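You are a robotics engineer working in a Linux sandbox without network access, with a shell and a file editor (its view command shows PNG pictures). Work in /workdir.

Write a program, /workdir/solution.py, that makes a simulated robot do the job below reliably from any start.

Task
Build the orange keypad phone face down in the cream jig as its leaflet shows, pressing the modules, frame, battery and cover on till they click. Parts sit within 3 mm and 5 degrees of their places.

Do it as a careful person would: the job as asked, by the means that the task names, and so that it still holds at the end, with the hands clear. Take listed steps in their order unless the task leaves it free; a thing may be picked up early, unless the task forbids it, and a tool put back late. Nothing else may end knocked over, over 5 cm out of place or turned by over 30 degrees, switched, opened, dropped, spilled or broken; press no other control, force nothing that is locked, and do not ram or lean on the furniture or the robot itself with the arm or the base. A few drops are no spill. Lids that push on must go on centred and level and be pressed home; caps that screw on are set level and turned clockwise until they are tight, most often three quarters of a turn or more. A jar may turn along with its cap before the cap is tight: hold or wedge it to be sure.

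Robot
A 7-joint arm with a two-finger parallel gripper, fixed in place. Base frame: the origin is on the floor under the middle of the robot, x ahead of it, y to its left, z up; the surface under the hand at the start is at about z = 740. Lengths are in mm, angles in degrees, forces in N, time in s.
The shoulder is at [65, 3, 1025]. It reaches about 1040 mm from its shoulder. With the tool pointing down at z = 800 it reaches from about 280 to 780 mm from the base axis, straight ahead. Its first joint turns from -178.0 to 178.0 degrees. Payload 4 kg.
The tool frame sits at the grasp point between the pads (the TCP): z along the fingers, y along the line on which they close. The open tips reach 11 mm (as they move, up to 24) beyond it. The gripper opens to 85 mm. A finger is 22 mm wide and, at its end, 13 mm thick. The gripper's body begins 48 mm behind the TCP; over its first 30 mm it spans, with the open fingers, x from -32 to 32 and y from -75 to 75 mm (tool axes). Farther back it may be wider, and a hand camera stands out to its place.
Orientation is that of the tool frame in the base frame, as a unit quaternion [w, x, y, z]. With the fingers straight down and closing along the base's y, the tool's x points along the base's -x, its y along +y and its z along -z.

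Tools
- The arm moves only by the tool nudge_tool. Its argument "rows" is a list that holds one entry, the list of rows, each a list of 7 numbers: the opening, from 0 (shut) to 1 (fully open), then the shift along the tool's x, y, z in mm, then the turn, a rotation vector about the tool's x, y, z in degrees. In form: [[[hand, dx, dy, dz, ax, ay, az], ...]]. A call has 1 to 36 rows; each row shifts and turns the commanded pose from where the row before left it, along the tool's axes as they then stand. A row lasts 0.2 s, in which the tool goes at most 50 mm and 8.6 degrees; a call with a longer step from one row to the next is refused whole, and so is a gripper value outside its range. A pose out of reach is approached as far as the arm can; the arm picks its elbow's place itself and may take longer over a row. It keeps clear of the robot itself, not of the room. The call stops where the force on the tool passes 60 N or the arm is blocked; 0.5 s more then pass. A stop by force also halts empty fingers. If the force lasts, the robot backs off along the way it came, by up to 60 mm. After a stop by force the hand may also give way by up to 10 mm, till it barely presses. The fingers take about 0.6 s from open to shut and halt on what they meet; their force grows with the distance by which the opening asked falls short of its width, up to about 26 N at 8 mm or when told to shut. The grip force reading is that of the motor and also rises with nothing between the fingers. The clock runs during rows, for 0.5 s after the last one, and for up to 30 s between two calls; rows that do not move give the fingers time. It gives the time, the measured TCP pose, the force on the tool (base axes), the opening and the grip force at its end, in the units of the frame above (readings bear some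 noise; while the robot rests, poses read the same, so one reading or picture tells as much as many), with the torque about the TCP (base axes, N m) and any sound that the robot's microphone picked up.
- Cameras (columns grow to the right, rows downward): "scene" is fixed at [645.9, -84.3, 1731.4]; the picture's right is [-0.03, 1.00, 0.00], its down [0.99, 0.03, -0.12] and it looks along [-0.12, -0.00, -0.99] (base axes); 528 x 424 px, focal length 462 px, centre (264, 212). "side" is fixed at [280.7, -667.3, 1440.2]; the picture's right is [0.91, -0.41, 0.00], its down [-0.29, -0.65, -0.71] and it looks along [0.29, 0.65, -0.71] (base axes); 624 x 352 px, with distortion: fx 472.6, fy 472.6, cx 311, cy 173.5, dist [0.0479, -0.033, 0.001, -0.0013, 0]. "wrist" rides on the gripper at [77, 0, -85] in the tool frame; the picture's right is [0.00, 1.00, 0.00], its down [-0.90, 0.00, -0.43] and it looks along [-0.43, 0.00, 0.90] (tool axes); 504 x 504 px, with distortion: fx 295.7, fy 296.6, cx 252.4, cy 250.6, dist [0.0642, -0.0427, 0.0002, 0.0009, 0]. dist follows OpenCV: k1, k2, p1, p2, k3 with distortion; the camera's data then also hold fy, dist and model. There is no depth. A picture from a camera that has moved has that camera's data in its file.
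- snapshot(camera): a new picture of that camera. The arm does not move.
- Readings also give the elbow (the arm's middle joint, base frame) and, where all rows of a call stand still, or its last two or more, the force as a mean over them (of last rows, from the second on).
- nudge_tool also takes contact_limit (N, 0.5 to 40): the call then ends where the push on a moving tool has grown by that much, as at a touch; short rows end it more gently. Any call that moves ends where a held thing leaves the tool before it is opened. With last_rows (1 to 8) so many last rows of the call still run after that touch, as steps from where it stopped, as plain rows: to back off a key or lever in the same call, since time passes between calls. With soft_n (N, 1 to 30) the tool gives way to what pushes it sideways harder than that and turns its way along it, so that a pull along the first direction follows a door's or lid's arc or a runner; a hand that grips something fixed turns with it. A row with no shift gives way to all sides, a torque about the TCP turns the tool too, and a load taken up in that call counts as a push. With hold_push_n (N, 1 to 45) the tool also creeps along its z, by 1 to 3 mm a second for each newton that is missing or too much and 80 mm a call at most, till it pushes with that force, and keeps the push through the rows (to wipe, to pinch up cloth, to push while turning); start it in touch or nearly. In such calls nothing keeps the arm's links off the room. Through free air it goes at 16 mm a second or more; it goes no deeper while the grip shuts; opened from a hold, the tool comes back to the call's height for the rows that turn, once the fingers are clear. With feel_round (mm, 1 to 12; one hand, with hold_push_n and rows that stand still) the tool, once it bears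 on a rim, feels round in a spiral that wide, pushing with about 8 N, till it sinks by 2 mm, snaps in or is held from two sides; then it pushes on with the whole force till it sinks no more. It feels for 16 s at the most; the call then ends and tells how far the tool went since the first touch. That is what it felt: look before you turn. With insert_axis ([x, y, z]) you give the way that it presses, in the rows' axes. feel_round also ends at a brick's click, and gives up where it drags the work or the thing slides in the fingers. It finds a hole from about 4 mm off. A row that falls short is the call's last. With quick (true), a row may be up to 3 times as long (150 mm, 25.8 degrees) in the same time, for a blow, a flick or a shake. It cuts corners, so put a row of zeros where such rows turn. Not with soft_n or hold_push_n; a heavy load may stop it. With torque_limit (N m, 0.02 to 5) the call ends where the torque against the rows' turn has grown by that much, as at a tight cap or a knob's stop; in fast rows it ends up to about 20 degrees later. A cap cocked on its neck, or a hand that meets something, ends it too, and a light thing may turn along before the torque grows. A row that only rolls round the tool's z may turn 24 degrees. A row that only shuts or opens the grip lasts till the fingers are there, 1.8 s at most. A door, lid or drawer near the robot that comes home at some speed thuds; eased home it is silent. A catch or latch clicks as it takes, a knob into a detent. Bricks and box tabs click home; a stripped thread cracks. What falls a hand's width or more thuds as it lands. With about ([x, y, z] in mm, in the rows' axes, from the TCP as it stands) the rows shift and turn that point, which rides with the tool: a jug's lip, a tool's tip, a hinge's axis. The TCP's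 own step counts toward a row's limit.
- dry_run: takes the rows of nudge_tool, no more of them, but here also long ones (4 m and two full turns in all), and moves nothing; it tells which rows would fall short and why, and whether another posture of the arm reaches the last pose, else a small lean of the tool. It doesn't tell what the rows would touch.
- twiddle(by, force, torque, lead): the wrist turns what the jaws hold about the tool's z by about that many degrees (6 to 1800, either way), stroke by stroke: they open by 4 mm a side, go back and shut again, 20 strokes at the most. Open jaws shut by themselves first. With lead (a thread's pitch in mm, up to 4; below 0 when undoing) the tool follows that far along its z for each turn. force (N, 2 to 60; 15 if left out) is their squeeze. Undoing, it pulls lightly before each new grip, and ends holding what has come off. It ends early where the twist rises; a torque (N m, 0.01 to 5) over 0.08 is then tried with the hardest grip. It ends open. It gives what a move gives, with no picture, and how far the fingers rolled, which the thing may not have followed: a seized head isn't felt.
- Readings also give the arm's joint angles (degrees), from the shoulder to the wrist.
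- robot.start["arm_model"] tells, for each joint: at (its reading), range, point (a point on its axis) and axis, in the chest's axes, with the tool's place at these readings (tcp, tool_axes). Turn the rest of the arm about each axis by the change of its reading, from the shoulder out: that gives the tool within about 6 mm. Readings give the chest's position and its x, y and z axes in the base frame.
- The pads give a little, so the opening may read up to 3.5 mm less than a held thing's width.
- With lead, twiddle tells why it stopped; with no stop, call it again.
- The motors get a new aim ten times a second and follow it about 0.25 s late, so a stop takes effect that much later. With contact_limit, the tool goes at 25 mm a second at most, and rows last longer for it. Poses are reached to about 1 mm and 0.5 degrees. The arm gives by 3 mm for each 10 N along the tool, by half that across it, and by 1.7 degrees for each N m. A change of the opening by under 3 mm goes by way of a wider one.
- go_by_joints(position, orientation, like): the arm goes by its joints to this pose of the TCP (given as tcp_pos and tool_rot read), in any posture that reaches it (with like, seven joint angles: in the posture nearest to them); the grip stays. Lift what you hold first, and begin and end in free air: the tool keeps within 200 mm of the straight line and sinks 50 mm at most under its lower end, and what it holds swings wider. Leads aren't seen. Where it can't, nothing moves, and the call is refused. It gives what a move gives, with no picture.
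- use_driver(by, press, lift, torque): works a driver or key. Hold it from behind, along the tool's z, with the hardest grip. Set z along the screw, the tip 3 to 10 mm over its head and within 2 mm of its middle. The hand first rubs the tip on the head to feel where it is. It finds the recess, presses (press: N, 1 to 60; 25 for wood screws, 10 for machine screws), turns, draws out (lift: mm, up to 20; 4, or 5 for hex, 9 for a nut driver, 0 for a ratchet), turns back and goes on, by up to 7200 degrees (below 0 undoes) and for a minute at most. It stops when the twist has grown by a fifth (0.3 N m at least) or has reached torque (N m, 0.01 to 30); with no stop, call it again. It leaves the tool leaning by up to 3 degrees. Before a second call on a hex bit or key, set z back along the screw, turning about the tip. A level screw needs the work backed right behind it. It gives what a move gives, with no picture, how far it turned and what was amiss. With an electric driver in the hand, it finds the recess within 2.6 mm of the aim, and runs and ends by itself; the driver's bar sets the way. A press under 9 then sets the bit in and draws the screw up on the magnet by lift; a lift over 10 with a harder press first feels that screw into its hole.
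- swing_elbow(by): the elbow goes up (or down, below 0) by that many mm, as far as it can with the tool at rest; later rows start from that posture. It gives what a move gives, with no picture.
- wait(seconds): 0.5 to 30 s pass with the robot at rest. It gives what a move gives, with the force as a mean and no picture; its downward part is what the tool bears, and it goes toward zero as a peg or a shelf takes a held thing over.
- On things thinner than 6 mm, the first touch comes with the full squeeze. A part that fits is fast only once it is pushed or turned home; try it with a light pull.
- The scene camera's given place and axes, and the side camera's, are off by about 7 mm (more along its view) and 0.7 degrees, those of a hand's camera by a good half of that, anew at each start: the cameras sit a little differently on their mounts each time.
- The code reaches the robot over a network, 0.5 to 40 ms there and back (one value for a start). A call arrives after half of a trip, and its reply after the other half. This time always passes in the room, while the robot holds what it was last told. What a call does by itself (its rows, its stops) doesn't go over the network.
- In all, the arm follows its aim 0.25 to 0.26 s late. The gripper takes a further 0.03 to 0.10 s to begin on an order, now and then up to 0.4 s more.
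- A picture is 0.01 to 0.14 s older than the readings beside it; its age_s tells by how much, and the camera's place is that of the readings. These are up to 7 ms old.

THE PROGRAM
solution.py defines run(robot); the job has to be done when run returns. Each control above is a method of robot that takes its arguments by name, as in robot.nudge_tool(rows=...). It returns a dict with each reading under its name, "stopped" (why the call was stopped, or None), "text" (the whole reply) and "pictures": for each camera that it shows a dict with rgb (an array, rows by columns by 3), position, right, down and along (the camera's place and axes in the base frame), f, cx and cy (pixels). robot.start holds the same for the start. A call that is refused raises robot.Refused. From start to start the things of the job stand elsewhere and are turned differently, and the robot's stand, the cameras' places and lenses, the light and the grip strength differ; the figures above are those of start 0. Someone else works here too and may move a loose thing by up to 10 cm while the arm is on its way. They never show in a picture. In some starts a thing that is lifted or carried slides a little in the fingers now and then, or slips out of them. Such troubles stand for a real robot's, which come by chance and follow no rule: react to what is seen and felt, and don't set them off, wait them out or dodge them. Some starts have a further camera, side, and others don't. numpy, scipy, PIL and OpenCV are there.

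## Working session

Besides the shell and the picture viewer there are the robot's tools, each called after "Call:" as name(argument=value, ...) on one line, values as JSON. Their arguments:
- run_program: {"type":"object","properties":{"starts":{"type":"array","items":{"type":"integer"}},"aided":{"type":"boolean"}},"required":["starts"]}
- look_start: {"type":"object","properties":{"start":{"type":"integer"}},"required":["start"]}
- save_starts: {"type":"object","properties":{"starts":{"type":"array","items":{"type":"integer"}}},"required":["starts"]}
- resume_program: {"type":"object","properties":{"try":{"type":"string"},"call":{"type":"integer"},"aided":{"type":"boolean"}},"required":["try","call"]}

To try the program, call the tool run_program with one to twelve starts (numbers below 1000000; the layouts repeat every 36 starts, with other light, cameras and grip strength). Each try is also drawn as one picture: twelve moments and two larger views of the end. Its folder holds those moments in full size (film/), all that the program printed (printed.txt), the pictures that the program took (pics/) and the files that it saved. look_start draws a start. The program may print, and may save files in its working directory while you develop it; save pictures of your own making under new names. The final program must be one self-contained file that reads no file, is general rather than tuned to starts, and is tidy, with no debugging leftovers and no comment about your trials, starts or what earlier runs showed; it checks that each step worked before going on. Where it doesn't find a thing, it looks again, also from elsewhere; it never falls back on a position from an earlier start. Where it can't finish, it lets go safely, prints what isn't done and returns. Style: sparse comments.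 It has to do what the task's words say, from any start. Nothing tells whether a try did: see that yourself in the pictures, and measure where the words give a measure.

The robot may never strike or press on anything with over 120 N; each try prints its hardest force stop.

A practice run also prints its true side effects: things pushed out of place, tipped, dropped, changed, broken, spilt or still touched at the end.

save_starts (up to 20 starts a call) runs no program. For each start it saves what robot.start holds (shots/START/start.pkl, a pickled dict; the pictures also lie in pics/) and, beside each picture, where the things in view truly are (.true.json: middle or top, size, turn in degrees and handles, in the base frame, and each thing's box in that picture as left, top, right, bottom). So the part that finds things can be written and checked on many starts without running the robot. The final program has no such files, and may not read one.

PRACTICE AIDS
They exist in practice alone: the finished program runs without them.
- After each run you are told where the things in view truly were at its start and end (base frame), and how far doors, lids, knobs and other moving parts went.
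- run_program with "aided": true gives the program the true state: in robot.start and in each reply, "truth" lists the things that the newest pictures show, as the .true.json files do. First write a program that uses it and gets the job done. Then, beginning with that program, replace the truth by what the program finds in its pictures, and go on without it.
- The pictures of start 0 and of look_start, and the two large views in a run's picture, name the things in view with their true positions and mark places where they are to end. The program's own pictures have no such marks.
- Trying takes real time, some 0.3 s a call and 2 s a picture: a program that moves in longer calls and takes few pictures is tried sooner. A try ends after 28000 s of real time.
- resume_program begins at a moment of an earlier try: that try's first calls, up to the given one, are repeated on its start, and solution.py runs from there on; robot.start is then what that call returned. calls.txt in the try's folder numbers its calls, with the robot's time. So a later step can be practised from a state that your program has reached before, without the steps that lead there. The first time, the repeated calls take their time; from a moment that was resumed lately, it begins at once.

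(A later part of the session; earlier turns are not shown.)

```bash
cd /workdir && cat src/f_job.py src/g_build.py
```

```text
# ---------------------------------------------------------------- finding things

LANDMARKS = ("keypad", "display", "battery")
SURVEY = [(520, 40, 5), (520, 310, 5), (680, 310, 12), (680, 40, 12), (680, -230, 12), (520, -230, 5)]
SURVEY_SHIFTS = [(0, 0), (-50, -70), (-30, 70)]
CARRY_HEIGHT, SAFE_HEIGHT, KIT_MARGIN = 36, 100, 40


class Bench:
    """Knows where the things are, and moves the hand about to look at them."""

    def __init__(self, robot):
        self.robot, self.arm, self.mount = robot, Arm(robot), Mount()
        self.table, self.tray = 740.0, np.eye(4)
        self.where, self.nests, self.fitted = {}, {}, []
        self.held = self.grip = self.hold = self.phone = None
        self.upturned = False

    def showing(self, name):
        return UNDERSIDE if name == "frame" and self.upturned else SHAPES[name]

    def outside(self, points):
        """How far each point lies outside the ground that the kit takes up."""
        kit = [p for name, T in self.nests.items()
               for p in apply(T, SHAPES["keypad" if SHAPES[name].small else name].corners)]
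        kit = kit or apply(self.tray, [(x, y, 0) for x in (-90, 90) for y in (-90, 90)])
        hull = cv2.convexHull(np.float32(kit)[:, :2].copy())
        return np.array([max(0.0, -cv2.pointPolygonTest(hull, (x, y), True)) for x, y, _ in points])

    def clear_height(self, tool):
        """The TCP's height at which the fingers and their load clear what stands on the table."""
        reach = tip_reach(85 * self.arm.hand)
        points = np.array([(x, y * (43 * self.arm.hand + 13), reach) for x in (-11, 11) for y in (-1, 1)])
        if self.held:
            points = np.vstack([points, apply(self.hold, SHAPES[self.held].corners)])
        points = apply(tool, points)
        height = CARRY_HEIGHT if self.outside(points).max() < KIT_MARGIN else SAFE_HEIGHT
        level = max([self.table + height] + [apply(T, SHAPES[name].corners)[:, 2].max() + 8
                                             for name, T in self.where.items() if name != self.held])
        return tool[2, 3] + level - points[:, 2].min()

    def travel(self, target):
        ends = self.arm.aim, target
        level = max(self.clear_height(between(*ends, share)) for share in np.linspace(0, 1, 9))
        self.arm.move(*[raised(tool, level) for tool in ends], target, pace=25 if self.held else 35)

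    def snapshot(self):
        self.arm.read(self.robot.wait(seconds=0.5))
        reply = self.robot.snapshot(camera="wrist")
        note_picture(self, reply)  #D
        return View(reply["pictures"]["wrist"], self.arm.pose[:3, 3], self.arm.opening, self.mount)

    def view_from(self, tool):
        self.arm.hand = 1.0
        self.travel(raised(tool, self.clear_height(tool)))
        return self.snapshot()

    def look(self, shape, T, aside=0.0, height=None):
        point = apply(T, (0, 0, shape.top))
        point[2] = max(point[2], self.table + 14)
        height = height or max(125, 1.15 * shape.h + 5)
        return self.view_from(vantage(point, height, azimuth(point) / 2, 0.22 * height, aside))

    def survey(self, dx, dy):
        return [self.view_from(pose(x + dx, y + dy, self.table + 330, ry=-pitch) @ DOWNWARD @ pose(*-CAMERA[:3, 3]))
                for x, y, pitch in SURVEY]

    def stance(self, name, loose):
        """The height at which to seek a thing's foot, and the freedom to give its pose in a single view."""
        if name == "jig":
            return self.table, LEVEL
        if loose:
            return self.table + NEST_HEIGHT / 2, LEVEL if SHAPES[name].small else FREE
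        return self.table + NEST_HEIGHT, LEVEL

    def candidates(self, name, views, loose=False, near=None, least=0.05):
        """Where the views may show a thing, the likeliest first. Matches on other things, or far off, count for less."""
        found = []
        for view in views:
            for merit, T in sightings(view, SHAPES[name], *self.stance(name, loose), yaw_of(self.tray)):
                if merit < 0.13 or not -12 < T[2, 3] - self.table < 35 or tilt_of(T) > 25:
                    continue
                if any(SHAPES[other].distance(apply(inv(place), T[:3, 3])[:2]) < 4
                       for other, place in {**self.nests, **self.where}.items() if other not in (name, "jig")):
                    merit *= 0.6
                if near is not None:
                    merit /= 1 + (gap(T, near) / 200) ** 4
                if self.nests:
                    merit /= 1 + (self.outside([T[:3, 3]])[0] / 120) ** 4
                found.append((merit, T))
        found.sort(key=lambda item: -item[0])
        distinct = [item for i, item in enumerate(found) if all(gap(item[1], T) > 15 for _, T in found[:i])]
        note("  cand", name, [(round(m, 2), S(T)) for m, T in distinct[:2]])  #D
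        return [T for merit, T in distinct[:3] if merit > least]

    def guesses(self, name):
        """Places to look for a thing: where it last was, then what ever wider searches turn up."""
        shape, last = SHAPES[name], self.where.get(name)
        if last is not None:
            yield last
            yield from self.candidates(name, [self.look(shape, last, aside, 230) for aside in (-60, 60)], True, last)
        for shift in reversed(SURVEY_SHIFTS):
            yield from self.candidates(name, self.survey(*shift), True)

    def measure(self, name, guess):
        """A thing's pose from two close views, or None if it isn't there."""
        shape, views, seeds = SHAPES[name], [], []
        slack = self.stance(name, True)[1]
        for aside in (0, -55 if guess[1, 3] > 0 else 55):
            views.append(self.look(shape, guess, aside))
            found = sightings(views[-1], shape, guess[2, 3], slack, yaw_of(self.tray), guess[:3, 3])
            note("  sight", name, [(round(m, 2), S(T)) for m, T in found])  #D
            seeds += [T for merit, T in found if merit > 0.13]
            if not seeds:
                return None
            guess = seeds[0]
        T, agree = best_fit(views, shape, seeds, UPRIGHT if shape.small else slack)
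        note("  stereo", name, S(T), round(agree, 2))  #D
        if name == "frame":
            under, more = best_fit(views, UNDERSIDE, seeds, slack)
            note("  under", S(under), round(more, 2))  #D
            self.upturned = more > agree
            if self.upturned:
                shape, T, agree = UNDERSIDE, under, more
        heights = (0,) if name == "jig" else (0, TRAY_HEIGHT, NEST_HEIGHT)
        floor = self.table + min(heights, key=lambda height: abs(self.table + height - T[2, 3]))
        seeds = [pose(*seed[:2, 3], floor, rz=yaw_of(seed)) for seed in (T, *seeds)]
        level, less = max((fit(views, shape, seed) for seed in seeds), key=lambda item: item[1])
        if less > agree - (0.2 if abs(T[2, 3] - floor) < 1.5 + shape.small and tilt_of(T) < 150 / shape.h else 0.08):
            T, agree = level, less
        colour = max(colour_match(view, shape, T) for view in views)
        note("  measured", name, S(T), round(agree, 2), round(colour, 2))  #D
        sure = agree > {SHAPES["frame"]: 0.66, UNDERSIDE: 0.6}.get(shape, 0.5) and colour > 0.3
        return T if sure and -5 < T[2, 3] - self.table < 40 else None

    def locate(self, name):
        for guess in self.guesses(name):
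            T = self.measure(name, guess)
            if T is not None:
                self.where[name] = T
                if name in self.nests and gap(T, self.nests[name]) < 5 and self.on_nest(T):
                    self.nests[name] = T
                return T
        raise Unfinished(f"the {name} is nowhere to be seen")

    def on_nest(self, T):
        return abs(T[2, 3] - self.table - NEST_HEIGHT) < 0.5 and tilt_of(T) < 1

    def correct_height(self, dz):
        """The camera, and so all that it has seen, is higher by dz than was thought."""
        self.mount.place = pose(z=-dz) @ self.mount.place
        for poses in (self.where, self.nests):
            poses.update({name: shifted(T, dz=dz) for name, T in poses.items()})

    def calibrate(self):
        """Works out where the camera sits by viewing the same parts with the hand turned different ways."""
        point, heading = self.tray[:3, 3], yaw_of(self.tray) + 90
        views = [self.view_from(vantage(point, height, heading + turn, ahead))
                 for height, turn, ahead in ((160, -80, 35), (160, 80, 35), (140, 0, 10), (230, 0, 140))]
        poses, edges = self.where, []
        for name, guess in poses.items():
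            for view in views:
                for merit, T in sightings(view, SHAPES[name], guess[2, 3], FREE, centre=guess[:3, 3], count=1):
                    if merit > 0.3:
                        edges.append((name, Edges(view, SHAPES[name], T, 2)))
        if len({e.view for _, e in edges}) < len(views):
            return None
        for softness in (50, 15, 4, 2):
            poses = adjust(self.mount, poses, edges, softness)
        for reach in (3, 2, 1.5):
            edges = [(name, Edges(e.view, SHAPES[name], poses[name], reach)) for name, e in edges]
            poses = adjust(self.mount, poses, edges, 0.6 * reach)
        agree = np.concatenate([(np.abs(e.misfit(poses[name])) < 0.8) & (e.weight > 0) for name, e in edges]).mean()
        self.where.update(poses)
        self.correct_height(self.table + NEST_HEIGHT - np.median([poses[name][2, 3] for name in dict(edges)]))
        note("calibrated", (inv(CAMERA) @ self.mount.place)[:3, 3], turn_of(inv(CAMERA) @ self.mount.place), round(agree, 2), len(edges), [S(self.where[n]) for n in poses])  #D
        return views if agree > 0.6 else None

    def take_stock(self):
        for shift in SURVEY_SHIFTS:
            self.mount.place, self.where, views = CAMERA, {}, self.survey(*shift)
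            self.where = {name: T for name in LANDMARKS for T in self.candidates(name, views)[:1]}
            if len(self.where) > 1:
                mean = np.mean(list(self.where.values()), axis=0)
                self.tray = pose(*mean[:3, 3], rz=yaw_of(mean))
                closer = self.calibrate()
                if closer:
                    break
        else:
            raise Unfinished("the tray of modules is nowhere to be seen")
        views += closer[-1:]
        for name in sorted(set(PARTS) - {"frame", *self.where}, key=lambda name: (-SHAPES[name].h, name)):
            found = self.candidates(name, views, near=self.tray @ pose(y=80) if SHAPES[name].small else None, least=0.21)
            self.where[name] = found[0] if found else self.locate(name)
        self.nests = {name: pose(*T[:2, 3], self.table + NEST_HEIGHT, rz=yaw_of(T)) for name, T in self.where.items()}
        places = [self.nests[name] @ offset for name, offset in FRAME_NEST.items()]
        self.nests["frame"] = min(places, key=lambda A: sum(gap(A, B) for B in places))
        for name, near in (("jig", (self.nests["speaker"] + self.nests["board"]) / 2), ("frame", None)):
            found = self.candidates(name, views, True, near, least=0.3)
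            self.where[name] = found[0] if found else self.locate(name)
        note("stock", {n: S(T) for n, T in self.where.items()})  #D
        note("nest", [S(T) for T in places])  #D

    def hidden_by(self, names):
        def covered(points, view):
            hidden = np.zeros(len(points), bool)
            for name in names:
                own, eye = apply(inv(self.where[name]), points), apply(inv(self.where[name]), view.camera[:3, 3])
                for z in (0, SHAPES[name].top):
                    share = np.clip((z - own[:, 2:]) / (eye[2] - own[:, 2:]), 0, 1)
                    hidden |= SHAPES[name].distance((own + share * (eye - own))[:, :2]) < 0.8
            return hidden
        return covered


# ---------------------------------------------------------------- building the phone

class Builder(Bench):
    def crowding(self, name, tool, width):
        """A cost for fingers that come near other things, and for a low hand beyond the trays."""
        fingers = apply(tool, [(x, side * (width / 2 + y), tip_reach(width)) for x, y in FINGER for side in (-1, 1)])
        things = [(SHAPES[other], T, 0, SHAPES[other].height) for other, T in self.where.items() if other != name]
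        things += [(SHAPES[other], T, 3, 0) for other, T in self.nests.items()]
        cost = 0.0
        for shape, T, inset, height in things:
            own = apply(inv(T), fingers)
            cost += 3 * max(0.0, 2 - np.maximum(shape.distance(own[:, :2]) + inset, own[:, 2] - height).min())
        hand = apply(tool, [(x, y * (49 + 0.35 * width), -48) for x in (-32, 32) for y in (-1, 1)] + [(95, 0, -70)])
        low = np.clip((self.table + SAFE_HEIGHT - 10 - hand[:, 2]) / 20, 0, 1)
        return cost + max(0.0, ((self.outside(hand) - KIT_MARGIN) * low).max()) / 5

    def rest_for(self, name):
        nest = self.nests[PARTS[name].spare if PARTS[name].spare in self.fitted else name]
        return pose(*nest[:3, 3], rz=yaw_of(self.nests[name]))

    def choose_grip(self, name, to_seat, failed):
        T = self.where[name]

        def cost(base, grip):
            final = to_seat and grip.final
            goal = self.phone @ PARTS[name].seat if final else self.rest_for(name)
            tried = sum(np.allclose(grip.tool[:2], other.tool[:2], atol=3) and grip.width == other.width
                        and grip.tool[0, 0] * other.tool[0, 0] + grip.tool[1, 0] * other.tool[1, 0] > 0.9 for other in failed)
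            return (base + 4 * (not final) + 3 * tried + strain(T @ grip.tool) + strain(goal @ grip.tool)
                    + self.crowding(name, T @ grip.tool, grip.width))

        best = min(grips_for(name, self.on_nest(T), self.upturned), key=lambda item: cost(*item))
        note("  grip", best[1].label, round(cost(*best), 1))  #D
        return best[1]

    def holding(self):
        return self.arm.opening > self.grip.width - 3.5

    def pick(self, name, grip):
        arm, shape, T = self.arm, self.showing(name), self.where[name]
        arm.hand = hand_for(grip.width + 11)
        approach = T @ grip.tool @ pose(z=-shape.height - 6)
        self.travel(approach)
        if np.linalg.norm(arm.pose[:3, 3] - approach[:3, 3]) > 4:
            raise Mishap(f"the {name} is out of reach this way")
        seen, agree = fit([self.snapshot()], shape, T, (50, 50, 0, 0, 0, 0 if shape.small else 50), (4, 3, 2, 1.5))
        note("  before", S(inv(T) @ seen), round(agree, 2))  #D
        if agree < 0.4 or gap(seen, T) > 2:
            raise Mishap(f"the {name} is no longer where it was")
        T = self.where[name] = shifted(T, *(seen[:3, 3] - T[:3, 3]) / 2)
        target = T @ grip.tool
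        arm.move(target @ pose(z=-1), pace=2.5, contact_limit=3)
        arm.settle(target, (1.0, 0.7, 0.4))
        arm.set_opening(*(max(0, grip.width + extra) for extra in (2, -1.5, -5, -9)))
        off = inv(target) @ arm.pose
        self.held, self.grip = name, grip
        self.hold = inv(grip.tool @ pose(off[0, 3], 0, off[2, 3], ry=turn_of(off)[1]))
        note("  shut", arm.opening, arm.force, off[:3, 3])  #D
        if not self.holding() or arm.opening > grip.width + 2:
            self.release()
            raise Mishap(f"the grip on the {name} missed")
        arm.withdraw(12)
        if not self.holding():
            raise Mishap(f"the {name} slipped out")

    def release(self):
        """Opens the fingers a little, where they are, and draws them off."""
        arm, name, width = self.arm, self.held, max(self.arm.opening, self.grip.width)
        if self.holding():
            self.where[name] = arm.pose @ self.hold
        arm.set_opening(width - 2.5, width + 1, width + 4.5)
        self.held = None
        arm.withdraw(SHAPES[name].height + 6)

    def set_down(self, goal):
        over = goal @ inv(self.hold) @ pose(z=-4)
        self.travel(shifted(over, dz=6))
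        self.arm.move(over, pace=2.5, contact_limit=3)
        self.arm.push(2.5, calls=5)
        note("  down", S(inv(goal) @ self.arm.pose @ self.hold), self.arm.opening)  #D
        self.arm.ease()
        self.release()

    def let_go(self):
        """Frees the hand after a mishap."""
        for _ in range(3):
            try:
                if self.held and not self.holding():
                    self.where[self.held] = pose(*(self.arm.pose @ self.hold)[:2, 3], self.table + NEST_HEIGHT,
                                                 rz=yaw_of(self.where[self.held]))
                    self.held = None
                self.arm.withdraw(12)
                if self.held:
                    self.set_down(self.rest_for(self.held))
                return
            except Mishap as why:
                print(why)
        if self.held:
            self.arm.push(2.5, calls=8)
            self.release()

    def check_hold(self, name):
        """Measures how the part sits between the pads."""
        shape, view = SHAPES[name], self.snapshot()
        expected = view.tool @ self.hold
        T, agree = fit([view], shape, expected, (50, 50, 0, 0, 0, 0 if shape.small else 50))
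        slid = gap(T, expected) > (1.5 if shape.small else 2.5)
        note("  hold", S(inv(expected) @ T), round(agree, 2), self.arm.opening)  #D
        if not shape.small:
            tipped, more = fit([view], shape, T, (50, 50, 20, 20, 0, 50))
            off = inv(T) @ tipped
            slid |= more > agree + 0.12 and (tilt_of(off) > 2.5 or abs(off[2, 3]) > 1.3)
            note("  hold free", S(off), round(more, 2))  #D
        if slid or agree < (0.35 if shape.small else 0.55) or not self.holding():
            raise Mishap(f"the {name} has slid in the fingers")
        if agree > 0.65:
            self.hold = inv(view.tool) @ T

    def insert(self, name):
        arm, part, snaps = self.arm, PARTS[name], self.arm.snaps
        seat = self.phone @ part.seat
        self.travel(shifted(seat @ inv(self.hold), dz=part.hover + 7))
        self.check_hold(name)
        for dx, dy in ((0, -0.3), (0, 0.4), (0, -1), (0.7, -0.3), (-0.7, -0.3), (0, 1.1), (0, -1.7)):
            over = seat @ pose(dx, dy, part.hover) @ inv(self.hold)
            arm.move(over, pace=4)
            arm.settle(over, (0.3, 0.3, 1.0))
            note("  hover", S(inv(seat) @ arm.pose @ self.hold))  #D
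            arm.push(3)
            note("  push3", S(inv(seat) @ arm.pose @ self.hold), arm.force)  #D
            arm.push(6)
            note("  push6", S(inv(seat) @ arm.pose @ self.hold), arm.force, arm.snaps - snaps)  #D
            home = arm.snaps > snaps or min((inv(seat) @ arm.pose @ self.hold)[2, 3], arm.tips - seat[2, 3] - part.rim) < 0.5
            arm.ease()
            if not self.holding():
                raise Mishap(f"the {name} slipped out")
            if home:
                self.release()
                return
            arm.move(arm.aim @ pose(z=-3), soft_n=30, pace=2)
        raise Mishap(f"the {name} does not go in")

    def press(self, name, forces):
        """Presses on a part with shut fingers, no harder than it takes to snap. Tells how high it then stands."""
        arm, snaps = self.arm, self.arm.snaps
        spot = self.phone @ PARTS[name].seat @ pose(*PARTS[name].spot, rz=90)
        arm.hand = 0.0
        self.travel(spot @ pose(z=tip_reach(0) + 5) @ DOWNWARD)
        for force in forces:
            arm.push(force)
            height = arm.tips - spot[2, 3]
            note("  press", force, round(height, 2), arm.force, arm.snaps - snaps)  #D
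            if arm.snaps > snaps:
                break
        arm.ease()
        arm.withdraw(10)
        return height

    def inspect(self, name):
        """Looks whether a part lies on its seat, and brings the phone's pose up to date."""
        view = self.look(SHAPES["housing"], self.phone @ pose(z=PARTS[name].seat[2, 3]))
        seat = self.phone @ PARTS[name].seat
        T, agree = refit(view, SHAPES[name], seat)
        turned = abs(wrap(yaw_of(T) - yaw_of(seat)))
        note("  inspect", S(inv(seat) @ T), round(agree, 2), round(colour_match(view, SHAPES[name], T), 2))  #D
        if agree < 0.4 or gap(T, seat) > 2 or turned > (6 if SHAPES[name].small else 2.5):
            return False
        self.where[name] = T
        order = self.fitted + [name]
        base = [other for other in order if SHAPES[other].long][-1]
        T, agree = refit(view, SHAPES[base], self.phone @ PARTS[base].seat, self.hidden_by(order[order.index(base) + 1:]))
        note("  base", base, S(inv(self.phone @ PARTS[base].seat) @ T), round(agree, 2))  #D
        if agree > 0.5:
            self.phone = T @ inv(PARTS[base].seat)
        return True

    def secure(self, name, snaps):
        """Makes sure that a part which has been let go on its seat is home."""
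        part = PARTS[name]
        seen = self.inspect(name)
        if part.snaps and self.arm.snaps > snaps:
            return True
        if not seen or not part.spot:
            return seen
        height = self.press(name, (4, 8, 14, 22, 30) if part.snaps else (4,))
        home = self.arm.snaps > snaps if part.snaps else height < 0.6
        return self.inspect(name) and home or part.snaps and home

    def roll(self, grips, goals):
        """Tips the frame a quarter turn, by the grip and to the goal that suit the arm best."""
        def cost(pair):
            tools = [T @ pair[0].tool for T in (self.where["frame"], pair[1])]
            return sum(strain(tool) + 10 * max(0.0, tilt_of(tool @ DOWNWARD) - 55) for tool in tools)

        grip, goal = min(itertools.product(grips, goals), key=cost)
        note("  roll", grip.label, round(cost((grip, goal)), 1))  #D
        self.pick("frame", grip)
        self.set_down(goal)

    def turn_over(self):
        """Stands the upturned frame on its long side in the empty jig, and takes it on from there with a new grip."""
        jig = self.locate("jig") @ pose(z=JIG_HEIGHT)
        on_edge = [jig @ pose(z=UNDERSIDE.w / 2, ry=turn) @ pose(z=-UNDERSIDE.top / 2) for turn in (-90, 90)]
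        self.roll([Grip(turn, 0, -63, 11.7, 2, 48) for turn in (-90, 90)], on_edge)
        self.where["frame"], self.upturned = self.where["frame"] @ FLIP, False
        self.roll([Grip(turn, 0, -55.2, 14.5, 17.5, 48) for turn in (-90, 90)], [self.nests["frame"] @ pose(rz=180)])

    def tidy_frame(self):
        """A frame that lies about goes on its own nest, right side up, before the work begins."""
        failed, nest = [], self.nests["frame"]
        for _ in range(10):
            try:
                T = self.locate("frame")
                if gap(T, nest) > 12 or abs(wrap(yaw_of(T) - yaw_of(nest))) > 10:
                    failed.append(self.choose_grip("frame", False, failed))
                    self.pick("frame", failed[-1])
                    self.set_down(nest)
                    failed.pop()
                elif self.upturned:
                    self.turn_over()
                else:
                    return
            except Mishap as why:
                print(why)
                self.let_go()
        raise Unfinished("the frame could not be moved out of the way")

    def find_seat(self):
        """Measures the jig by sight, and its height by touch."""
        arm, jig = self.arm, self.locate("jig")
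        view = self.snapshot()

        def darkness(y):
            lines = [[(x, y + dy, JIG_HEIGHT) for x in range(-28, 29)] for dy in (0, 6.5 * np.sign(y))]
            label, margin = view.sample(view.project(apply(jig, lines))).mean(axis=(1, 2))
            return 1 - label / margin

        note("  label", round(darkness(-77.5), 2), round(darkness(77.5), 2))  #D
        if darkness(77.5) > darkness(-77.5):
            self.where["jig"] = jig = jig @ pose(rz=180)
        arm.hand = 0.0
        self.travel(jig @ pose(z=JIG_HEIGHT + tip_reach(0) + 8, rz=90) @ DOWNWARD)
        if not arm.push(3, calls=4):
            raise Unfinished("the jig was not felt where it was seen")
        dz = arm.tips + 0.1 - self.table - JIG_HEIGHT
        note("  touch", round(dz, 2))  #D
        arm.withdraw(10)
        self.correct_height(dz)
        self.table += dz
        self.phone = self.where["jig"] @ pose(z=JIG_HEIGHT)

    def fit_part(self, name):
        failed = []
        for _ in range(10):
            try:
                T, snaps = self.locate(name), self.arm.snaps
                if gap(T, self.phone @ PARTS[name].seat) < 2 and self.secure(name, snaps):
                    return
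                grip = self.choose_grip(name, True, failed)
                failed.append(grip)
                self.pick(name, grip)
                failed.clear()
                if not grip.final:
                    self.set_down(self.rest_for(name))
                    continue
                self.insert(name)
                if self.secure(name, snaps):
                    return
                print(f"the {name} is not home yet")
            except Mishap as why:
                print(why)
                self.let_go()
        raise Unfinished(f"the {name} could not be fitted")

    def build(self):
        self.arm.face_forward()
        self.take_stock()
        self.tidy_frame()
        self.find_seat()
        for name in PARTS:
            note("==", name)  #D
            self.fit_part(name)
            self.fitted.append(name)

    def stand_clear(self):
        if self.held:
            self.let_go()
        self.arm.move(raised(self.arm.aim, self.table + 150))


def run(robot):
    builder = Builder(robot)
    try:
        builder.build()
    except (Mishap, Unfinished, robot.Refused) as why:
        print(f"Stopped: {why}. Not fitted: {', '.join(name for name in PARTS if name not in builder.fitted)}.")
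    else:
        print("The phone is built.")
    try:
        builder.stand_clear()
    except (Mishap, robot.Refused) as why:
        print(f"The hand could not be raised: {why}")
```

```bash
cd /workdir && cat src/b_shapes.py src/c_view.py
```

```text
# ---------------------------------------------------------------- what the things look like

COLOURS = {
    "orange": (222, 120, 52), "gold": (195, 155, 65), "blue": (68, 98, 145), "green": (76, 112, 92),
    "white": (205, 198, 185), "cream": (215, 203, 178), "silver": (180, 176, 170), "grey": (135, 131, 125),
    "smoke": (80, 76, 73), "dark": (58, 55, 52), "metal": None, "gloss": None, "hole": None,
}


class Face:
    """A level rounded rectangle, with a wall that runs down from its edge."""

    def __init__(self, colour, x, y, z, w, h=None, r=0.0, wall=0.0, sharp=True):
        self.colour, self.x, self.y, self.z, self.wall, self.sharp = colour, x, y, z, wall, sharp
        self.w, self.h, self.r = (w, w, w / 2) if h is None else (w, h, r)

    def distance(self, xy):
        q = np.abs(xy - (self.x, self.y)) - (self.w / 2 - self.r, self.h / 2 - self.r)
        return np.linalg.norm(np.maximum(q, 0), axis=-1) + np.minimum(q.max(-1), 0) - self.r

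    def outline(self, step):
        a, b = self.w / 2 - self.r, self.h / 2 - self.r
        trim = 0.0 if self.r else 0.6
        points, normals = [], []
        for k, (along, out) in enumerate([(b, a), (a, b), (b, a), (a, b)]):
            n = np.array([math.cos(k * math.pi / 2), math.sin(k * math.pi / 2)])
            t = np.array([-n[1], n[0]])
            count = round(2 * (along - trim) / step)
            for s in (np.arange(count) + 0.5) / max(count, 1):
                points.append(n * (out + self.r) + t * (along - trim) * (2 * s - 1))
                normals.append(n)
            count = round(self.r * math.pi / 2 / step) if self.r > 1.4 else 0
            for s in (np.arange(count) + 0.5) / max(count, 1) * math.pi / 2:
                m = n * math.cos(s) + t * math.sin(s)
                points.append(n * out + t * along + m * self.r)
                normals.append(m)
        return np.array(points) + (self.x, self.y), np.array(normals)


class Shape:
    """Faces in painting order, the first one being the outline, and the edge points that they give."""

    def __init__(self, height, period, *faces):
        self.height, self.period, self.faces = height, period, faces
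        self.w, self.h, self.top, self.distance = faces[0].w, faces[0].h, faces[0].z, faces[0].distance
        self.corners = np.array([(x * self.w / 2, y * self.h / 2, z) for x in (-1, 1) for y in (-1, 1) for z in (0, height)])
        self.small, self.long = self.h < 30, self.h > 100
        rows = []
        for i, face in enumerate(faces):
            if not face.sharp:
                continue
            step = float(np.clip((face.w + face.h) / 24, 0.8, 2.0))
            for p, n in zip(*face.outline(step)):
                if any(f.distance(p) < 0.3 for f in faces[i + 1:]):
                    continue
                beside = [f.colour for f in faces[:i] if f.distance(p + 0.7 * n) < 0]
                inner, outer = COLOURS[face.colour], COLOURS[beside[-1]] if beside else None
                change = np.subtract(outer, inner) if inner and outer else np.zeros(3)
                side = -1 if face.colour == "hole" else 1
                rows.append([*p, face.z, *(side * n), 0, *(side * change / (np.linalg.norm(change) + 1e-9)), face.wall, i])
        rows = np.array(rows)
        self.points, self.normals, self.changes = rows[:, :3], rows[:, 3:6], rows[:, 6:9]
        self.walls, self.owner = rows[:, 9], rows[:, 10].astype(int)

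        xy = np.dstack(np.meshgrid(np.linspace(-0.5, 0.5, 41) * self.w, np.linspace(-0.5, 0.5, 41) * self.h)).reshape(-1, 2)
        index = self.paint(xy)
        plain = np.min([np.abs(face.distance(xy)) for face in faces], axis=0) > 0.6
        plain &= (index >= 0) & np.array([COLOURS[face.colour] is not None for face in faces])[index]
        self.spots = np.c_[xy, np.array([face.z for face in faces])[index]][plain]
        self.spot_colours = np.array([face.colour for face in faces])[index[plain]]

    def paint(self, xy):
        """Index of the face that shows at each place, -1 outside."""
        index = np.full(xy.shape[:-1], -1)
        for i, face in enumerate(self.faces):
            index[face.distance(xy) < 0] = i
        return index


SHAPES = {
    "jig": Shape(
        8, 360, Face("cream", 0, 0, 7.2, 96, 176, 5, wall=7),
        *[Face("metal", x, y, 8.3, 7) for x in (-41, 41) for y in (-80.5, 80.5)],
        Face("grey", 0, -77.5, 8, 64, 5, sharp=False)),
    "housing": Shape(
        10, 360, Face("orange", 0, 0, 4.5, 56, 128, 7, wall=0.5),
        Face("hole", 0, -32.2, 1.9, 37.5, 47.3, wall=0.8), Face("gloss", 0, 22.45, 2.1, 33.7, 38.7)),
    "keypad": Shape(
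        6, 360, Face("white", 0, 0, 6, 40, 50, 1.5, wall=0.6),
        *[Face("dark", x, y, 6.1, 4.6) for x in (-11.8, 0, 11.8) for y in (3.2, -4.2, -11.6, -19)],
        Face("dark", -13.3, 15, 6.1, 4.6), Face("dark", 13.3, 15, 6.1, 4.6),
        Face("dark", 0, 15.2, 6.1, 13.3), Face("white", 0, 15.2, 6.1, 10.5)),
    "display": Shape(
        4, 360, Face("silver", 0, 0, 4.1, 40, 46, wall=4), Face("metal", 0, 13.3, 4.1, 27.7, 8.5),
        Face("gold", 0, -14.1, 4.1, 17.4, 17.6), Face("dark", 0, -5.5, 4.1, 16, 4)),
    "earpiece": Shape(
        4, 180, Face("blue", 0, 0, 4, 15.8, 7.8, 1, wall=4),
        Face("gold", -4.5, 0, 4.2, 2.9, 4), Face("gold", 4.5, 0, 4.2, 2.9, 4)),
    "board": Shape(
        3, 360, Face("green", 0, 0, 1.2, 50.6, 117.8, 1.5, wall=1.2),
        Face("metal", 0, -6.9, 2.3, 27.8, 17.8), *[Face("metal", x, -30.4, 2.3, 14.8, 16.8) for x in (-9.5, 9.5)],
        Face("hole", -22.6, -3.8, 1.2, 3.1), Face("hole", 22.6, 54, 1.2, 3.1),
        Face("dark", 0, 26.6, 2.6, 28.4), Face("green", 0, 26.6, 2.4, 24.6),
        Face("dark", -10.5, 50.1, 2.6, 15.4, 15.4, 1.5), Face("green", -10.5, 50.1, 2.4, 12.6, 12.6),
        Face("white", 10.5, 50.1, 2.6, 17.8), Face("green", 10.5, 50.1, 2.4, 14.6),
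        Face("dark", 0, -52.8, 2.6, 21.4, 10.4, 1.5), Face("green", 0, -52.8, 2.4, 18.5, 7.5)),
    "speaker": Shape(7, 0, Face("dark", 0, 0, 4.4, 23.4, wall=5.5), Face("metal", 0, 0, 6.6, 9.1)),
    "buzzer": Shape(5, 180, Face("gold", 0, 0, 4.1, 18.2, 6.6, 1, wall=3), Face("dark", 0, 0, 5.1, 7.1, 7.5)),
    "camera": Shape(8, 90, Face("dark", 0, 0, 5.6, 11.7, 11.7, 1, wall=5.5), Face("gloss", 0, 0, 8.1, 4.6)),
    "lamp": Shape(8, 0, Face("white", 0, 0, 7.8, 13.3), Face("gold", 0, 0, 8.2, 4.7)),
    "frame": Shape(
        14, 360, Face("smoke", 0, 0, 12.2, 56, 128, 7, wall=12),
        Face("hole", 0, -17.9, 12.2, 41, 57.2), Face("hole", 0, 50, 12.2, 37.6, 18),
        *[Face("gold", x, 13, 12.3, 2.6, 3.7) for x in (-14, -10, -6)],
        *[Face("grey", 0, y, 12.2, 18, 1.3) for y in (20.5, 24, 27.5, 31)]),
    "battery": Shape(
        9, 360, Face("white", 0, 0, 9, 39.8, 55.3, 1.5), Face("blue", 0, 8.6, 9.2, 38.6, 12.1),
        *[Face("gold", x, 25.7, 9.2, 2.6, 3.7) for x in (-14, -10, -6)],
        Face("grey", 0, -16.5, 9, 23, 8, sharp=False)),
    "cover": Shape(
        4, 360, Face("orange", 0, 0, 3.8, 56, 128, 7, wall=4),
        Face("hole", -10.5, 50, 3.8, 9, wall=1), Face("hole", 10.5, 50, 3.8, 12.5, wall=1),
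        *[Face("dark", 0, y, 3.8, 18, 1.3) for y in (20.5, 24, 27.5, 31)]),
}
# The frame when it lies upside down.
UNDERSIDE = Shape(
    12.2, 360, Face("smoke", 0, 0, 12.2, 56, 128, 7, wall=12),
    Face("hole", 0, 17.9, 1, 41, 57.2), Face("hole", 0, -50, 1, 37.6, 18),
    *[Face("smoke", 0, y, 7.2, 42, 4) for y in (-10.1, 45.6)])
FLIP = pose(z=12.2, rx=180)


# ---------------------------------------------------------------- wrist pictures

CAMERA = np.array([[0, -0.9028, -0.43, 77], [1, 0, 0, 0], [0, -0.43, 0.9028, -85], [0, 0, 0, 1]])


def tip_reach(opening):
    """How far the fingertips reach beyond the TCP."""
    return float(np.interp(opening, [0, 12.5, 25, 38, 51, 58, 65, 75, 85.4],
                           [23.9, 24.2, 23.8, 22.7, 20.8, 19.5, 17.7, 14.7, 10.7]))


class Mount:
    """Where the camera really sits on the tool."""

    def __init__(self):
        self.place = CAMERA


class View:
    def __init__(self, picture, tcp, opening, mount):
        u, _, vt = np.linalg.svd(np.array([picture["right"], picture["down"], picture["along"]]).T)
        self.tool = pose(*tcp)
        self.tool[:3, :3] = u @ vt @ CAMERA[:3, :3].T
        self.opening, self.mount = opening, mount
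        self.focal = np.array([picture["f"], picture.get("fy", picture["f"])])
        self.centre = np.array([picture["cx"], picture["cy"]]) - 0.5
        self.dist = picture.get("dist", np.zeros(5))
        self.image = cv2.GaussianBlur(np.asarray(picture["rgb"], np.float32), (0, 0), 0.7)
        self.gain = float(np.median(self.image[:len(self.image) // 2])) / 120

    @property
    def camera(self):
        return self.tool @ self.mount.place

    def project(self, points):
        q = apply(inv(self.camera), points)
        depth = np.maximum(q[..., 2], 1e-3)
        x, y = np.clip(q[..., 0] / depth, -1.3, 1.3), np.clip(q[..., 1] / depth, -1.3, 1.3)
        k1, k2, p1, p2 = self.dist[:4]
        r = x * x + y * y
        g = 1 + r * (k1 + r * k2)
        return np.stack([x * g + 2 * p1 * x * y + p2 * (r + 2 * x * x),
                         y * g + 2 * p2 * x * y + p1 * (r + 2 * y * y)], -1) * self.focal + self.centre

    def sees(self, points, margin=1.0):
        """Which points lie in the picture and not behind the hand."""
        uv = self.project(points)
        rows, cols = self.image.shape[:2]
        seen = (uv[..., 0] > 4) & (uv[..., 0] < cols - 5) & (uv[..., 1] > 4) & (uv[..., 1] < rows * 0.86)
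        eye = self.mount.place[:3, 3]
        ray = apply(inv(self.tool), points) - eye
        half, tip = self.opening / 2, tip_reach(self.opening)
        for x in (11, 4, -4, -11):
            s = (x + margin * np.sign(x) - eye[0]) / np.minimum(ray[..., 0], -1e-6)
            y, rise = np.abs(eye[1] + s * ray[..., 1]), tip - eye[2] - s * ray[..., 2]
            seen &= ~((s < 1) & (rise > -margin) & (y > half - margin) & (y < half + 9 + margin + 1.2 * np.maximum(rise, 0)))
        return seen

    def sample(self, uv):
        uv = uv.astype(np.float32)
        return cv2.remap(self.image, uv[..., 0], uv[..., 1], cv2.INTER_CUBIC, borderMode=cv2.BORDER_REPLICATE)


class Edges:
    """The edges that a view shows next to those of a shape at a given pose."""

    def __init__(self, view, shape, T, reach, covered=None):
        eye = apply(inv(T), view.camera[:3, 3])
        points = shape.points.copy()
        facing = np.einsum("ij,ij->i", eye - points, shape.normals) > 0
        points[facing, 2] -= shape.walls[facing]
        keep = view.sees(apply(T, points))
        if covered is not None:
            keep &= ~covered(apply(T, points), view)
        self.view, self.points, self.owner = view, points[keep], shape.owner[keep]
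        self.share = keep.mean()
        if not keep.any():
            self.pixels, self.across, self.weight = np.zeros((0, 2)), np.zeros((0, 2)), np.zeros(0)
            return
        normals, changes = shape.normals[keep], shape.changes[keep]
        uv = view.project(apply(T, self.points))
        along = view.project(apply(T, self.points + 0.1 * np.cross([0, 0, 1], normals))) - uv
        along /= np.linalg.norm(along, axis=1, keepdims=True) + 1e-9
        self.across = along[:, ::-1] * (1, -1)
        outward = view.project(apply(T, self.points + 0.1 * normals)) - uv
        self.across *= np.sign(np.einsum("ij,ij->i", outward, self.across))[:, None]

        steps = np.arange(-reach - 1, reach + 1.01, 0.5)
        line = uv[:, None] + steps[None, :, None] * self.across[:, None]
        profile = sum(view.sample(line + k * along[:, None]) for k in (-0.8, 0, 0.8)) / 3
        slope = profile[:, 2:] - profile[:, :-2]
        known = changes.any(axis=1)[:, None]
        strength = np.where(known, np.einsum("ijk,ik->ij", slope, changes), np.linalg.norm(slope, axis=2))
        before, here, after = strength[:, :-2], strength[:, 1:-1], strength[:, 2:]
        offsets = steps[2:-2] + 0.25 * (before - after) / np.minimum(before - 2 * here + after, -1e-6)
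        peak = (here >= before) & (here > after) & (here > 4)
        merit = np.where(peak, np.sqrt(np.abs(here)) * np.exp(-0.5 * (steps[2:-2] / (0.7 * reach)) ** 2), 0)
        best = np.arange(len(uv)), merit.argmax(axis=1)
        self.weight = np.where(peak[best], np.minimum(here[best] / 25, 1), 0)
        self.pixels = uv + np.where(peak[best], offsets[best], 0)[:, None] * self.across

    def misfit(self, T):
        return np.einsum("ij,ij->i", self.view.project(apply(T, self.points)) - self.pixels, self.across)


def solve(misfit, weight, slack, softness, prior=None):
    """Robust Gauss-Newton from zero. slack is each unknown's expected spread about prior."""
    slack = np.asarray(slack, float)
    prior = np.zeros(len(slack)) if prior is None else prior
    x, free = np.zeros(len(slack)), np.flatnonzero(slack)
    r = misfit(x)
    J = np.stack([(misfit(0.01 * np.eye(len(x))[i]) - r) / 0.01 for i in free], axis=1)
    for _ in range(6):
        w = weight / (1 + ((r + J @ x[free]) / softness) ** 2) ** 2
        normal = J.T @ (J * w[:, None]) + np.diag(slack[free] ** -2)
        x[free] = np.linalg.solve(normal, prior[free] / slack[free] ** 2 - J.T @ (w * r))
    return x


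LEVEL = (50, 50, 0, 0, 0, 50)
UPRIGHT = (50, 50, 20, 0, 0, 50)
FREE = (50, 50, 20, 20, 20, 50)


def fit(views, shape, T, slack=LEVEL, reaches=(6, 4, 3, 2, 1.5, 1.5), covered=None):
    """Refines a pose on the pictures' edges. Returns it with the share of edges that agree."""
    slack = np.array(slack, float)
    slack[5] *= shape.period > 0
    lift = pose(z=shape.top)
    start, agree = T, np.zeros(0)
    for reach in reaches:
        found = [Edges(view, shape, T, reach, covered) for view in views]
        weight = np.concatenate([e.weight for e in found])
        if np.count_nonzero(weight) < 12 or max(e.share for e in found) < 0.2:
            return T, 0.0

        def moved(x, T=T):
            return T @ lift @ pose(*x) @ inv(lift)

        def misfit(x):
            return np.concatenate([e.misfit(moved(x)) for e in found])

        back = inv(T @ lift) @ start @ lift
        x = solve(misfit, weight, slack, 0.6 * reach, np.r_[back[:3, 3], turn_of(back)])
        agree = (np.abs(misfit(x)) < 0.8) & (weight > 0)
        T = moved(x)
    return T, float(agree.mean())
```

```bash
cd /workdir && cat src/c_w_search.py src/z_dev.py mk.py ed.py sec.py stats.py dev.py show.py; ls runs | tail -30
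```

```text
# ---------------------------------------------------------------- searching a picture

def grain(image):
    """Edge direction at each pixel as a doubled angle, of a length that levels off with contrast."""
    level = np.log(image + 25)
    gx, gy = (cv2.Sobel(level, cv2.CV_32F, *order, ksize=3, scale=1 / 8) for order in ((1, 0), (0, 1)))
    xx, yy, xy = (gx * gx).mean(-1), (gy * gy).mean(-1), (gx * gy).mean(-1)
    return cv2.GaussianBlur(np.dstack([xx - yy, 2 * xy]) / (xx + yy + 0.045 ** 2)[..., None], (0, 0), 0.8)


def likeness(rgb, colour, gain):
    """From 0 to 1: how well pixels pass for a named colour."""
    seen, meant = np.log(rgb / gain + 14), np.log(np.array(COLOURS[colour], np.float32) + 14)
    off = seen - meant
    light = off.mean(-1)
    if colour in ("white", "cream"):
        light = 1.5 * np.minimum(light, 0)
    elif colour == "dark":
        light = np.maximum(light, 0)
    tint = off - off.mean(-1, keepdims=True)
    vivid = np.linalg.norm(meant - meant.mean())
    miss = (light / (0.33 + 0.3 * vivid)) ** 2 + (tint ** 2).sum(-1) / (0.13 + 0.25 * vivid) ** 2
    return np.exp(-0.5 * miss).astype(np.float32)


class Chart:
    """A view redrawn as from straight above, at one height. Rows run along y, columns along x."""

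    def __init__(self, view, z, step, centre=None, radius=None):
        eye = view.camera[:3, 3]
        if centre is None:
            centre, radius = eye, 1.1 * (eye[2] - z)
        line = np.linspace(-radius, radius, 41)
        grid = np.dstack([*np.meshgrid(centre[0] + line, centre[1] + line), np.full((41, 41), z)])
        inside = np.vstack([grid[view.sees(grid)], grid[20, 20]])[:, :2]
        self.z, self.step, self.low = z, step, inside.min(0) - radius / 20
        size = tuple(int(n) for n in (inside.max(0) + radius / 20 - self.low) / step + 4)
        fine = max(1, round(step * view.focal[0] / (eye[2] - z)))
        x, y = np.meshgrid(*[a + ((np.arange(n * fine) + 0.5) / fine - 0.5) * step for a, n in zip(self.low, size)])
        grid = np.dstack([x, y, np.full(x.shape, z)])
        self.image = cv2.resize(np.maximum(view.sample(view.project(grid)), 0), size, interpolation=cv2.INTER_AREA)
        self.seen = cv2.erode(view.sees(grid[::fine, ::fine]).astype(np.float32), np.ones((3, 3)))
        self.gain, self.layers = view.gain, {"body": 1}
        self.layers["cos"], self.layers["sin"] = grain(self.image).transpose(2, 0, 1)
        self.padded, self.spectra = [fft.next_fast_len(n + 24, True) for n in self.seen.shape], {}

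    def match(self, kernels):
        """The summed correlation of named layers with their kernels."""
        total = 0
        for name, kernel in kernels.items():
            if name not in self.spectra:
                layer = self.layers[name] if name in self.layers else likeness(self.image, name, self.gain)
                self.spectra[name] = fft.rfft2(np.float32(layer * self.seen), self.padded)
            total = total + self.spectra[name] * np.conj(fft.rfft2(kernel, self.padded))
        result = np.roll(fft.irfft2(total, self.padded), np.array(kernel.shape) // 2, (0, 1))
        return result[:self.seen.shape[0], :self.seen.shape[1]]


@functools.lru_cache(maxsize=None)
def stencil(shape, step, yaw):
    """The grain and the colour masks that a shape would show in a chart."""
    c, s = math.cos(math.radians(yaw)), math.sin(math.radians(yaw))
    half = [int((abs(a) * shape.w + abs(b) * shape.h) / 2 / step) + 4 for a, b in ((c, s), (s, c))]
    x, y = np.meshgrid(*[(np.arange(6 * n + 3) - 3 * n - 1) * step / 3 for n in half])
    index = shape.paint(np.dstack([c * x + s * y, c * y - s * x]))
    ground = (150, 150, 150) if shape.faces[0].colour in ("green", "smoke") else (110, 110, 110)
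    stand_in = {"metal": (200, 200, 200), "gloss": (30, 30, 30), "hole": ground}
    paints = np.float32([COLOURS[f.colour] or stand_in[f.colour] for f in shape.faces] + [ground])

    def shrunk(image):
        return cv2.resize(np.float32(image), (2 * half[0] + 1, 2 * half[1] + 1), interpolation=cv2.INTER_AREA)

    masks = {}
    for colour in {f.colour for f in shape.faces if COLOURS[f.colour]}:
        mask = shrunk(np.isin(index, [i for i, f in enumerate(shape.faces) if f.colour == colour])) ** 3
        masks[colour] = mask / math.sqrt(mask.sum() + 1)
    total = sum(mask.sum() for mask in masks.values())
    edges = grain(cv2.GaussianBlur(shrunk(paints[index]), (0, 0), 0.5))
    edges, body = edges / (edges ** 2).sum(), shrunk(index >= 0)
    return ({"cos": edges[..., 0], "sin": edges[..., 1]}, {k: mask / total for k, mask in masks.items()},
            {"body": body / body.sum()})


def search(chart, shape, yaw, count):
    """The best matches of a shape in a chart, as (score, pose). Among turns that look alike, that nearest to yaw."""
    stride = int(min(30, 270 * chart.step / max(shape.w, shape.h))) or 1
    spread = shape.period / 2
    best, turn = np.zeros((2, *chart.seen.shape), np.float32)
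    for angle in range(round((yaw - spread) / stride), round((yaw + spread) / stride) + 1):
        outline, colour, seen = map(chart.match, stencil(shape, chart.step, angle * stride % 360))
        score = np.clip(outline, 0, 1.1) * colour / np.maximum(seen, 0.6) ** 1.3
        turn[score > best] = angle * stride
        best = np.maximum(best, score)
    found = []
    for _ in range(count):
        row, col = np.unravel_index(best.argmax(), best.shape)
        x, y = chart.low + chart.step * np.array([col, row])
        angle = float(turn[row, col]) if shape.period else yaw
        found.append((float(best[row, col]), pose(x, y, chart.z - shape.top, rz=angle)))
        cv2.circle(best, (int(col), int(row)), int(0.4 * min(shape.w, shape.h) / chart.step) + 2, 0, -1)
    return found


def colour_match(view, shape, T):
    """How well a view shows a shape's colours at a pose, from 0 to 1."""
    seen = view.sees(apply(T, shape.spots))
    rgb = np.maximum(view.sample(view.project(apply(T, shape.spots))[None])[0], 0)
    sums = np.zeros(2)
    for colour in set(shape.spot_colours[seen]):
        mine = seen & (shape.spot_colours == colour)
        sums += math.sqrt(mine.sum()) * np.array([likeness(rgb[mine], colour, view.gain).mean(), 1])
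    return float(sums[0] / max(sums[1], 1e-6))


def sightings(view, shape, floor, slack, yaw=0.0, centre=None, count=2):
    """Where a view may show a shape that stands at about the height of floor, as (merit, pose), the best first."""
    step = 1.0 if shape.small else 3.0 if shape.long else 2.0
    chart = Chart(view, floor + shape.top, step, centre, 0.6 * shape.h + 30)
    reach = float(np.clip(1.6 * step * view.focal[0] / (view.camera[2, 3] - chart.z), 4, 10))
    found = []
    for score, T in search(chart, shape, yaw, count):
        if score > 0.1:
            T, agree = fit([view], shape, T, slack, (reach, 0.7 * reach, 4, 3, 2))
            found.append((math.sqrt(score * agree * colour_match(view, shape, T)), T))
    return sorted(found, key=lambda item: -item[0])


def best_fit(views, shape, seeds, slack):
    """Fits from each seed, then from knocks to the best fit, so as not to get caught on the wrong edges."""
    def best(starts):
        return max((fit(views, shape, T, slack, (5, 4, 3, 2, 1.5, 1.5)) for T in starts), key=lambda item: item[1])

    T, agree = best(seeds)
    for _ in range(4):
        knocks = [T @ pose(rz=180)] if shape.period == 360 else []
        for view in views if slack[2] else ():
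            ray = apply(T, (0, 0, shape.top)) - view.camera[:3, 3]
            knocks += [shifted(T, *ray * dz / ray[2]) for dz in (-12, -6, 6, 12)]
        for k in (-1, 1):
            knocks += [T @ pose(3 * k), T @ pose(0, 3 * k)]
            knocks += [T @ pose(z=shape.top, **{axis: 7 * k}) @ pose(z=-shape.top) for axis in ("rx", "ry") if slack[3]]
        other, more = best(knocks)
        if more < agree + 0.01:
            break
        T, agree = other, more
    return T, agree


def refit(view, shape, T, covered=None):
    """The pose of a level thing that is known to within a millimetre or two."""
    seeds = [T @ pose(*shift) for shift in ((0, 0), (-1, 0), (1, 0), (0, -1), (0, 1))]
    return max((fit([view], shape, seed, LEVEL, (3, 2, 1.5, 1.5), covered) for seed in seeds), key=lambda item: item[1])


def adjust(mount, poses, edges, softness):
    """Improves the camera's place and the poses of level things together, from edges in several views."""
    place, names = mount.place, list(poses)

    def moved(x):
        mount.place = place @ pose(*x[:6])
        return {name: poses[name] @ pose(*row[:3], rz=row[3]) for name, row in zip(names, x[6:].reshape(-1, 4))}

    def misfit(x):
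        now = moved(x)
        return np.concatenate([e.misfit(now[name]) for name, e in edges])

    weight = np.concatenate([e.weight for _, e in edges])
    return moved(solve(misfit, weight, (8, 8, 8, 1, 1, 1) + (20,) * 4 * len(names), softness))


import pickle, builtins
np.set_printoptions(precision=2, suppress=True, linewidth=200)
_D = {"n": 0, "calls": 0, "clock": 0, "truth": None}
_KNOWN = {'clock','tcp_pos','tool_rot','wrist_force','mean force','torque','width','grasp_force','joint angles','elbow',"joints allow a turn about the tool's z of",'chest position','chest axes'}
def S(T): return '(%.2f %.2f %.2f | %.1f %.1f %.2f)' % (*T[:3, 3], *turn_of(pose(rz=-yaw_of(T)) @ T)[:2], yaw_of(T))
def note(*a):
    with open("log.txt", "a") as f: builtins.print("%4d p%03d" % (_D["calls"], _D["n"]), *a, file=f)
def print(*a):
    note("PRINT", *a); builtins.print(*a)
def note_reply(arm, reply):
    _D["calls"] += reply.get("clock", 0) > 0
    extra = [l for l in reply.get("text", "").split("\n") if l.split(":")[0] not in _KNOWN]
    if extra and _D["calls"]: note("    !", extra, reply.get("stopped"), arm.pose[:3, 3], arm.opening)
def note_picture(bench, reply):
    picture = reply['pictures']['wrist']
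    _D["n"] += 1; _D["calls"] += 1
    pickle.dump({"pictures": {"wrist": picture}, "arm": {"tcp_pos": bench.arm.pose[:3, 3], "width": bench.arm.opening}, "place": bench.mount.place, "truth": reply.get("truth")}, open("%03d.pkl" % _D["n"], "wb"))
import glob,sys
final='final' in sys.argv
s=''.join(open(f).read() for f in sorted(glob.glob('/workdir/src/[a-y]_*.py')))
if final: s=''.join(l for l in s.splitlines(True) if not l.rstrip().endswith('#D'))
else: s+=open('/workdir/src/z_dev.py').read()
for f in sys.argv[1:]:
    if f!='final': s+='\n\n'+open(f).read()
open('/workdir/solution.py','w').write(s);compile(s,'s','exec');print(len(s.splitlines()),'lines')
class Ed:
    def __init__(s,f): s.f='/workdir/src/'+f;s.s=open(s.f).read()
    def r(s,a,b):
        assert s.s.count(a)==1,(s.s.count(a),a)
        s.s=s.s.replace(a,b);return s
    def cut(s,a,b,new):
        i=s.s.index(a);j=s.s.index(b,i) if b else len(s.s);s.s=s.s[:i]+new+s.s[j:];return s
    def w(s): open(s.f,'w').write(s.s)
import sys,glob
run,name=sys.argv[1],sys.argv[2];skip=sys.argv[3].split(',') if len(sys.argv)>3 else []
for f in sorted(glob.glob(f'runs/{run}*/log.txt')):
    on=name=='pre';print('##',f)
    for l in open(f):
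        if ' == ' in l: on=l.split()[-1]==name
        elif on and not any(s in l for s in skip): print(l.rstrip()[:170].replace('np.float64',''))
import sys,glob,re,numpy as np,collections
np.set_printoptions(precision=2,suppress=True,linewidth=200)
D=collections.defaultdict(list)
for run in sys.argv[1].split(','):
  for f in sorted(glob.glob(f'runs/{run}*/log.txt')):
    name=None;seen=set()
    for l in open(f):
        w=l.split()
        if w[2]=='==': name=w[3];seen=set();continue
        if not name: continue
        k=w[2]+('F' if w[3:4]==['free'] else '')
        if k in seen and k!='inspect' and k!='base': continue
        x=[float(a) for a in re.findall(r'-?\d+\.\d*|(?<=\] )\d+$',l.split(w[2],1)[1])]
        if k in('hold','holdF','inspect','base','before'): x=[x[0],x[1],x[5],x[6]] if k!='holdF' else [x[2],x[3],x[6]]
        elif k in('push6','push3'): x=x[:3]+x[6:8]+x[9:]
        elif k=='shut': x=[x[0],x[3],x[6]]
        elif k=='press': x=[x[0],x[-1]]
        else: continue
        seen.add(k);D[name,k].append(x)
for k in sys.argv[2].split(','):
    print('--',k)
    for (n,kk),v in D.items():
        if kk==k: v=np.array(v);print('%-9s n=%2d med'%(n,len(v)),np.median(v,0),'min',v.min(0),'max',v.max(0))
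import pickle,glob,os,sys,json,time
_src=''.join(open(f).read() for f in sorted(glob.glob('/workdir/src/[a-y]_*.py')))
exec(compile(_src,'src','exec'))
exec(open('/workdir/src/z_dev.py').read())
print=note=builtins.print
np.set_printoptions(precision=2,suppress=True,linewidth=160)
def loadview(f,mount=None):
    d=pickle.load(open(f,'rb'))
    if mount is None: mount=Mount();mount.place=d['place']
    v=View(d['pictures']['wrist'],d['arm']['tcp_pos'],d['arm']['width'],mount);v.name=os.path.basename(f)[:-4];v.rgb=d['pictures']['wrist']['rgb'];v.truth=d.get('truth');return v
def overlay(v,items,scale=3,crop=True,size=None):
    im=cv2.resize(v.rgb,None,fx=scale,fy=scale,interpolation=cv2.INTER_CUBIC);U=[]
    for sh,T in items:
        e=Edges(v,sh,T,1.5)
        if not len(e.points): continue
        uv=v.project(apply(T,e.points));ok=(abs(e.misfit(T))<.8)&(e.weight>0);U.append(uv)
        for p,k in zip((uv+.5)*scale-.5,ok): cv2.circle(im,(int(round(p[0])),int(round(p[1]))),1,(0,255,255) if k else (255,0,255),-1)
    if crop and U:
        U=np.concatenate(U);a=np.maximum(U.min(0)-10,0)*scale;b=(U.max(0)+10)*scale;im=im[int(a[1]):int(b[1]),int(a[0]):int(b[0])]
    return im
def sheet(ims,cols,size,f='/workdir/v/o.png',labels=None):
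    W,H=size;rows=(len(ims)+cols-1)//cols;o=np.zeros((rows*H,cols*W,3),np.uint8)
    for i,im in enumerate(ims):
        s=min(W/im.shape[1],H/im.shape[0]);im=cv2.resize(im,(min(W,int(im.shape[1]*s)),min(H,int(im.shape[0]*s))),interpolation=cv2.INTER_AREA if s<1 else cv2.INTER_CUBIC)
        if labels: cv2.putText(im,str(labels[i]),(3,14),0,.5,(255,255,0),1)
        o[(i//cols)*H:(i//cols)*H+im.shape[0],(i%cols)*W:(i%cols)*W+im.shape[1]]=im
    cv2.imwrite(f,o[...,::-1])
NAMES={'front housing':'housing','rubber keypad':'keypad','display module':'display','earpiece':'earpiece','main board':'board','round loudspeaker':'speaker','camera block':'camera','torch lamp':'lamp','buzzer motor':'buzzer','middle frame':'frame','block battery':'battery','battery cover':'cover'}
from dev import *
import sys
def show(run,pats,cols=4,size=(450,450),crop=None):
    fs=[f for p in pats for f in sorted(glob.glob('runs/%s*/%s.pkl'%(run,p)))]
    ims=[pickle.load(open(f,'rb'))['pictures']['wrist']['rgb'] for f in fs]
    if crop: ims=[i[crop[1]:crop[3],crop[0]:crop[2]] for i in ims]
    sheet(ims,cols,size,labels=[os.path.basename(f)[:-4] for f in fs])
if __name__=='__main__':
    a=sys.argv;show(a[1],a[2].split(','),int(a[3]),(int(a[4]),int(a[4])),eval(a[5]) if len(a)>5 else None)
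022_start46
022_start47
022_start48
022_start52
022_start53
022_start54
023_start73
023_start74
023_start76
023_start79
023_start85
023_start87
023_start88
023_start91
024_start73
024_start76
024_start87
024_start91
025_start55
025_start56
025_start57
025_start58
025_start59
025_start60
025_start61
025_start62
025_start63
025_start64
025_start65
025_start66
```

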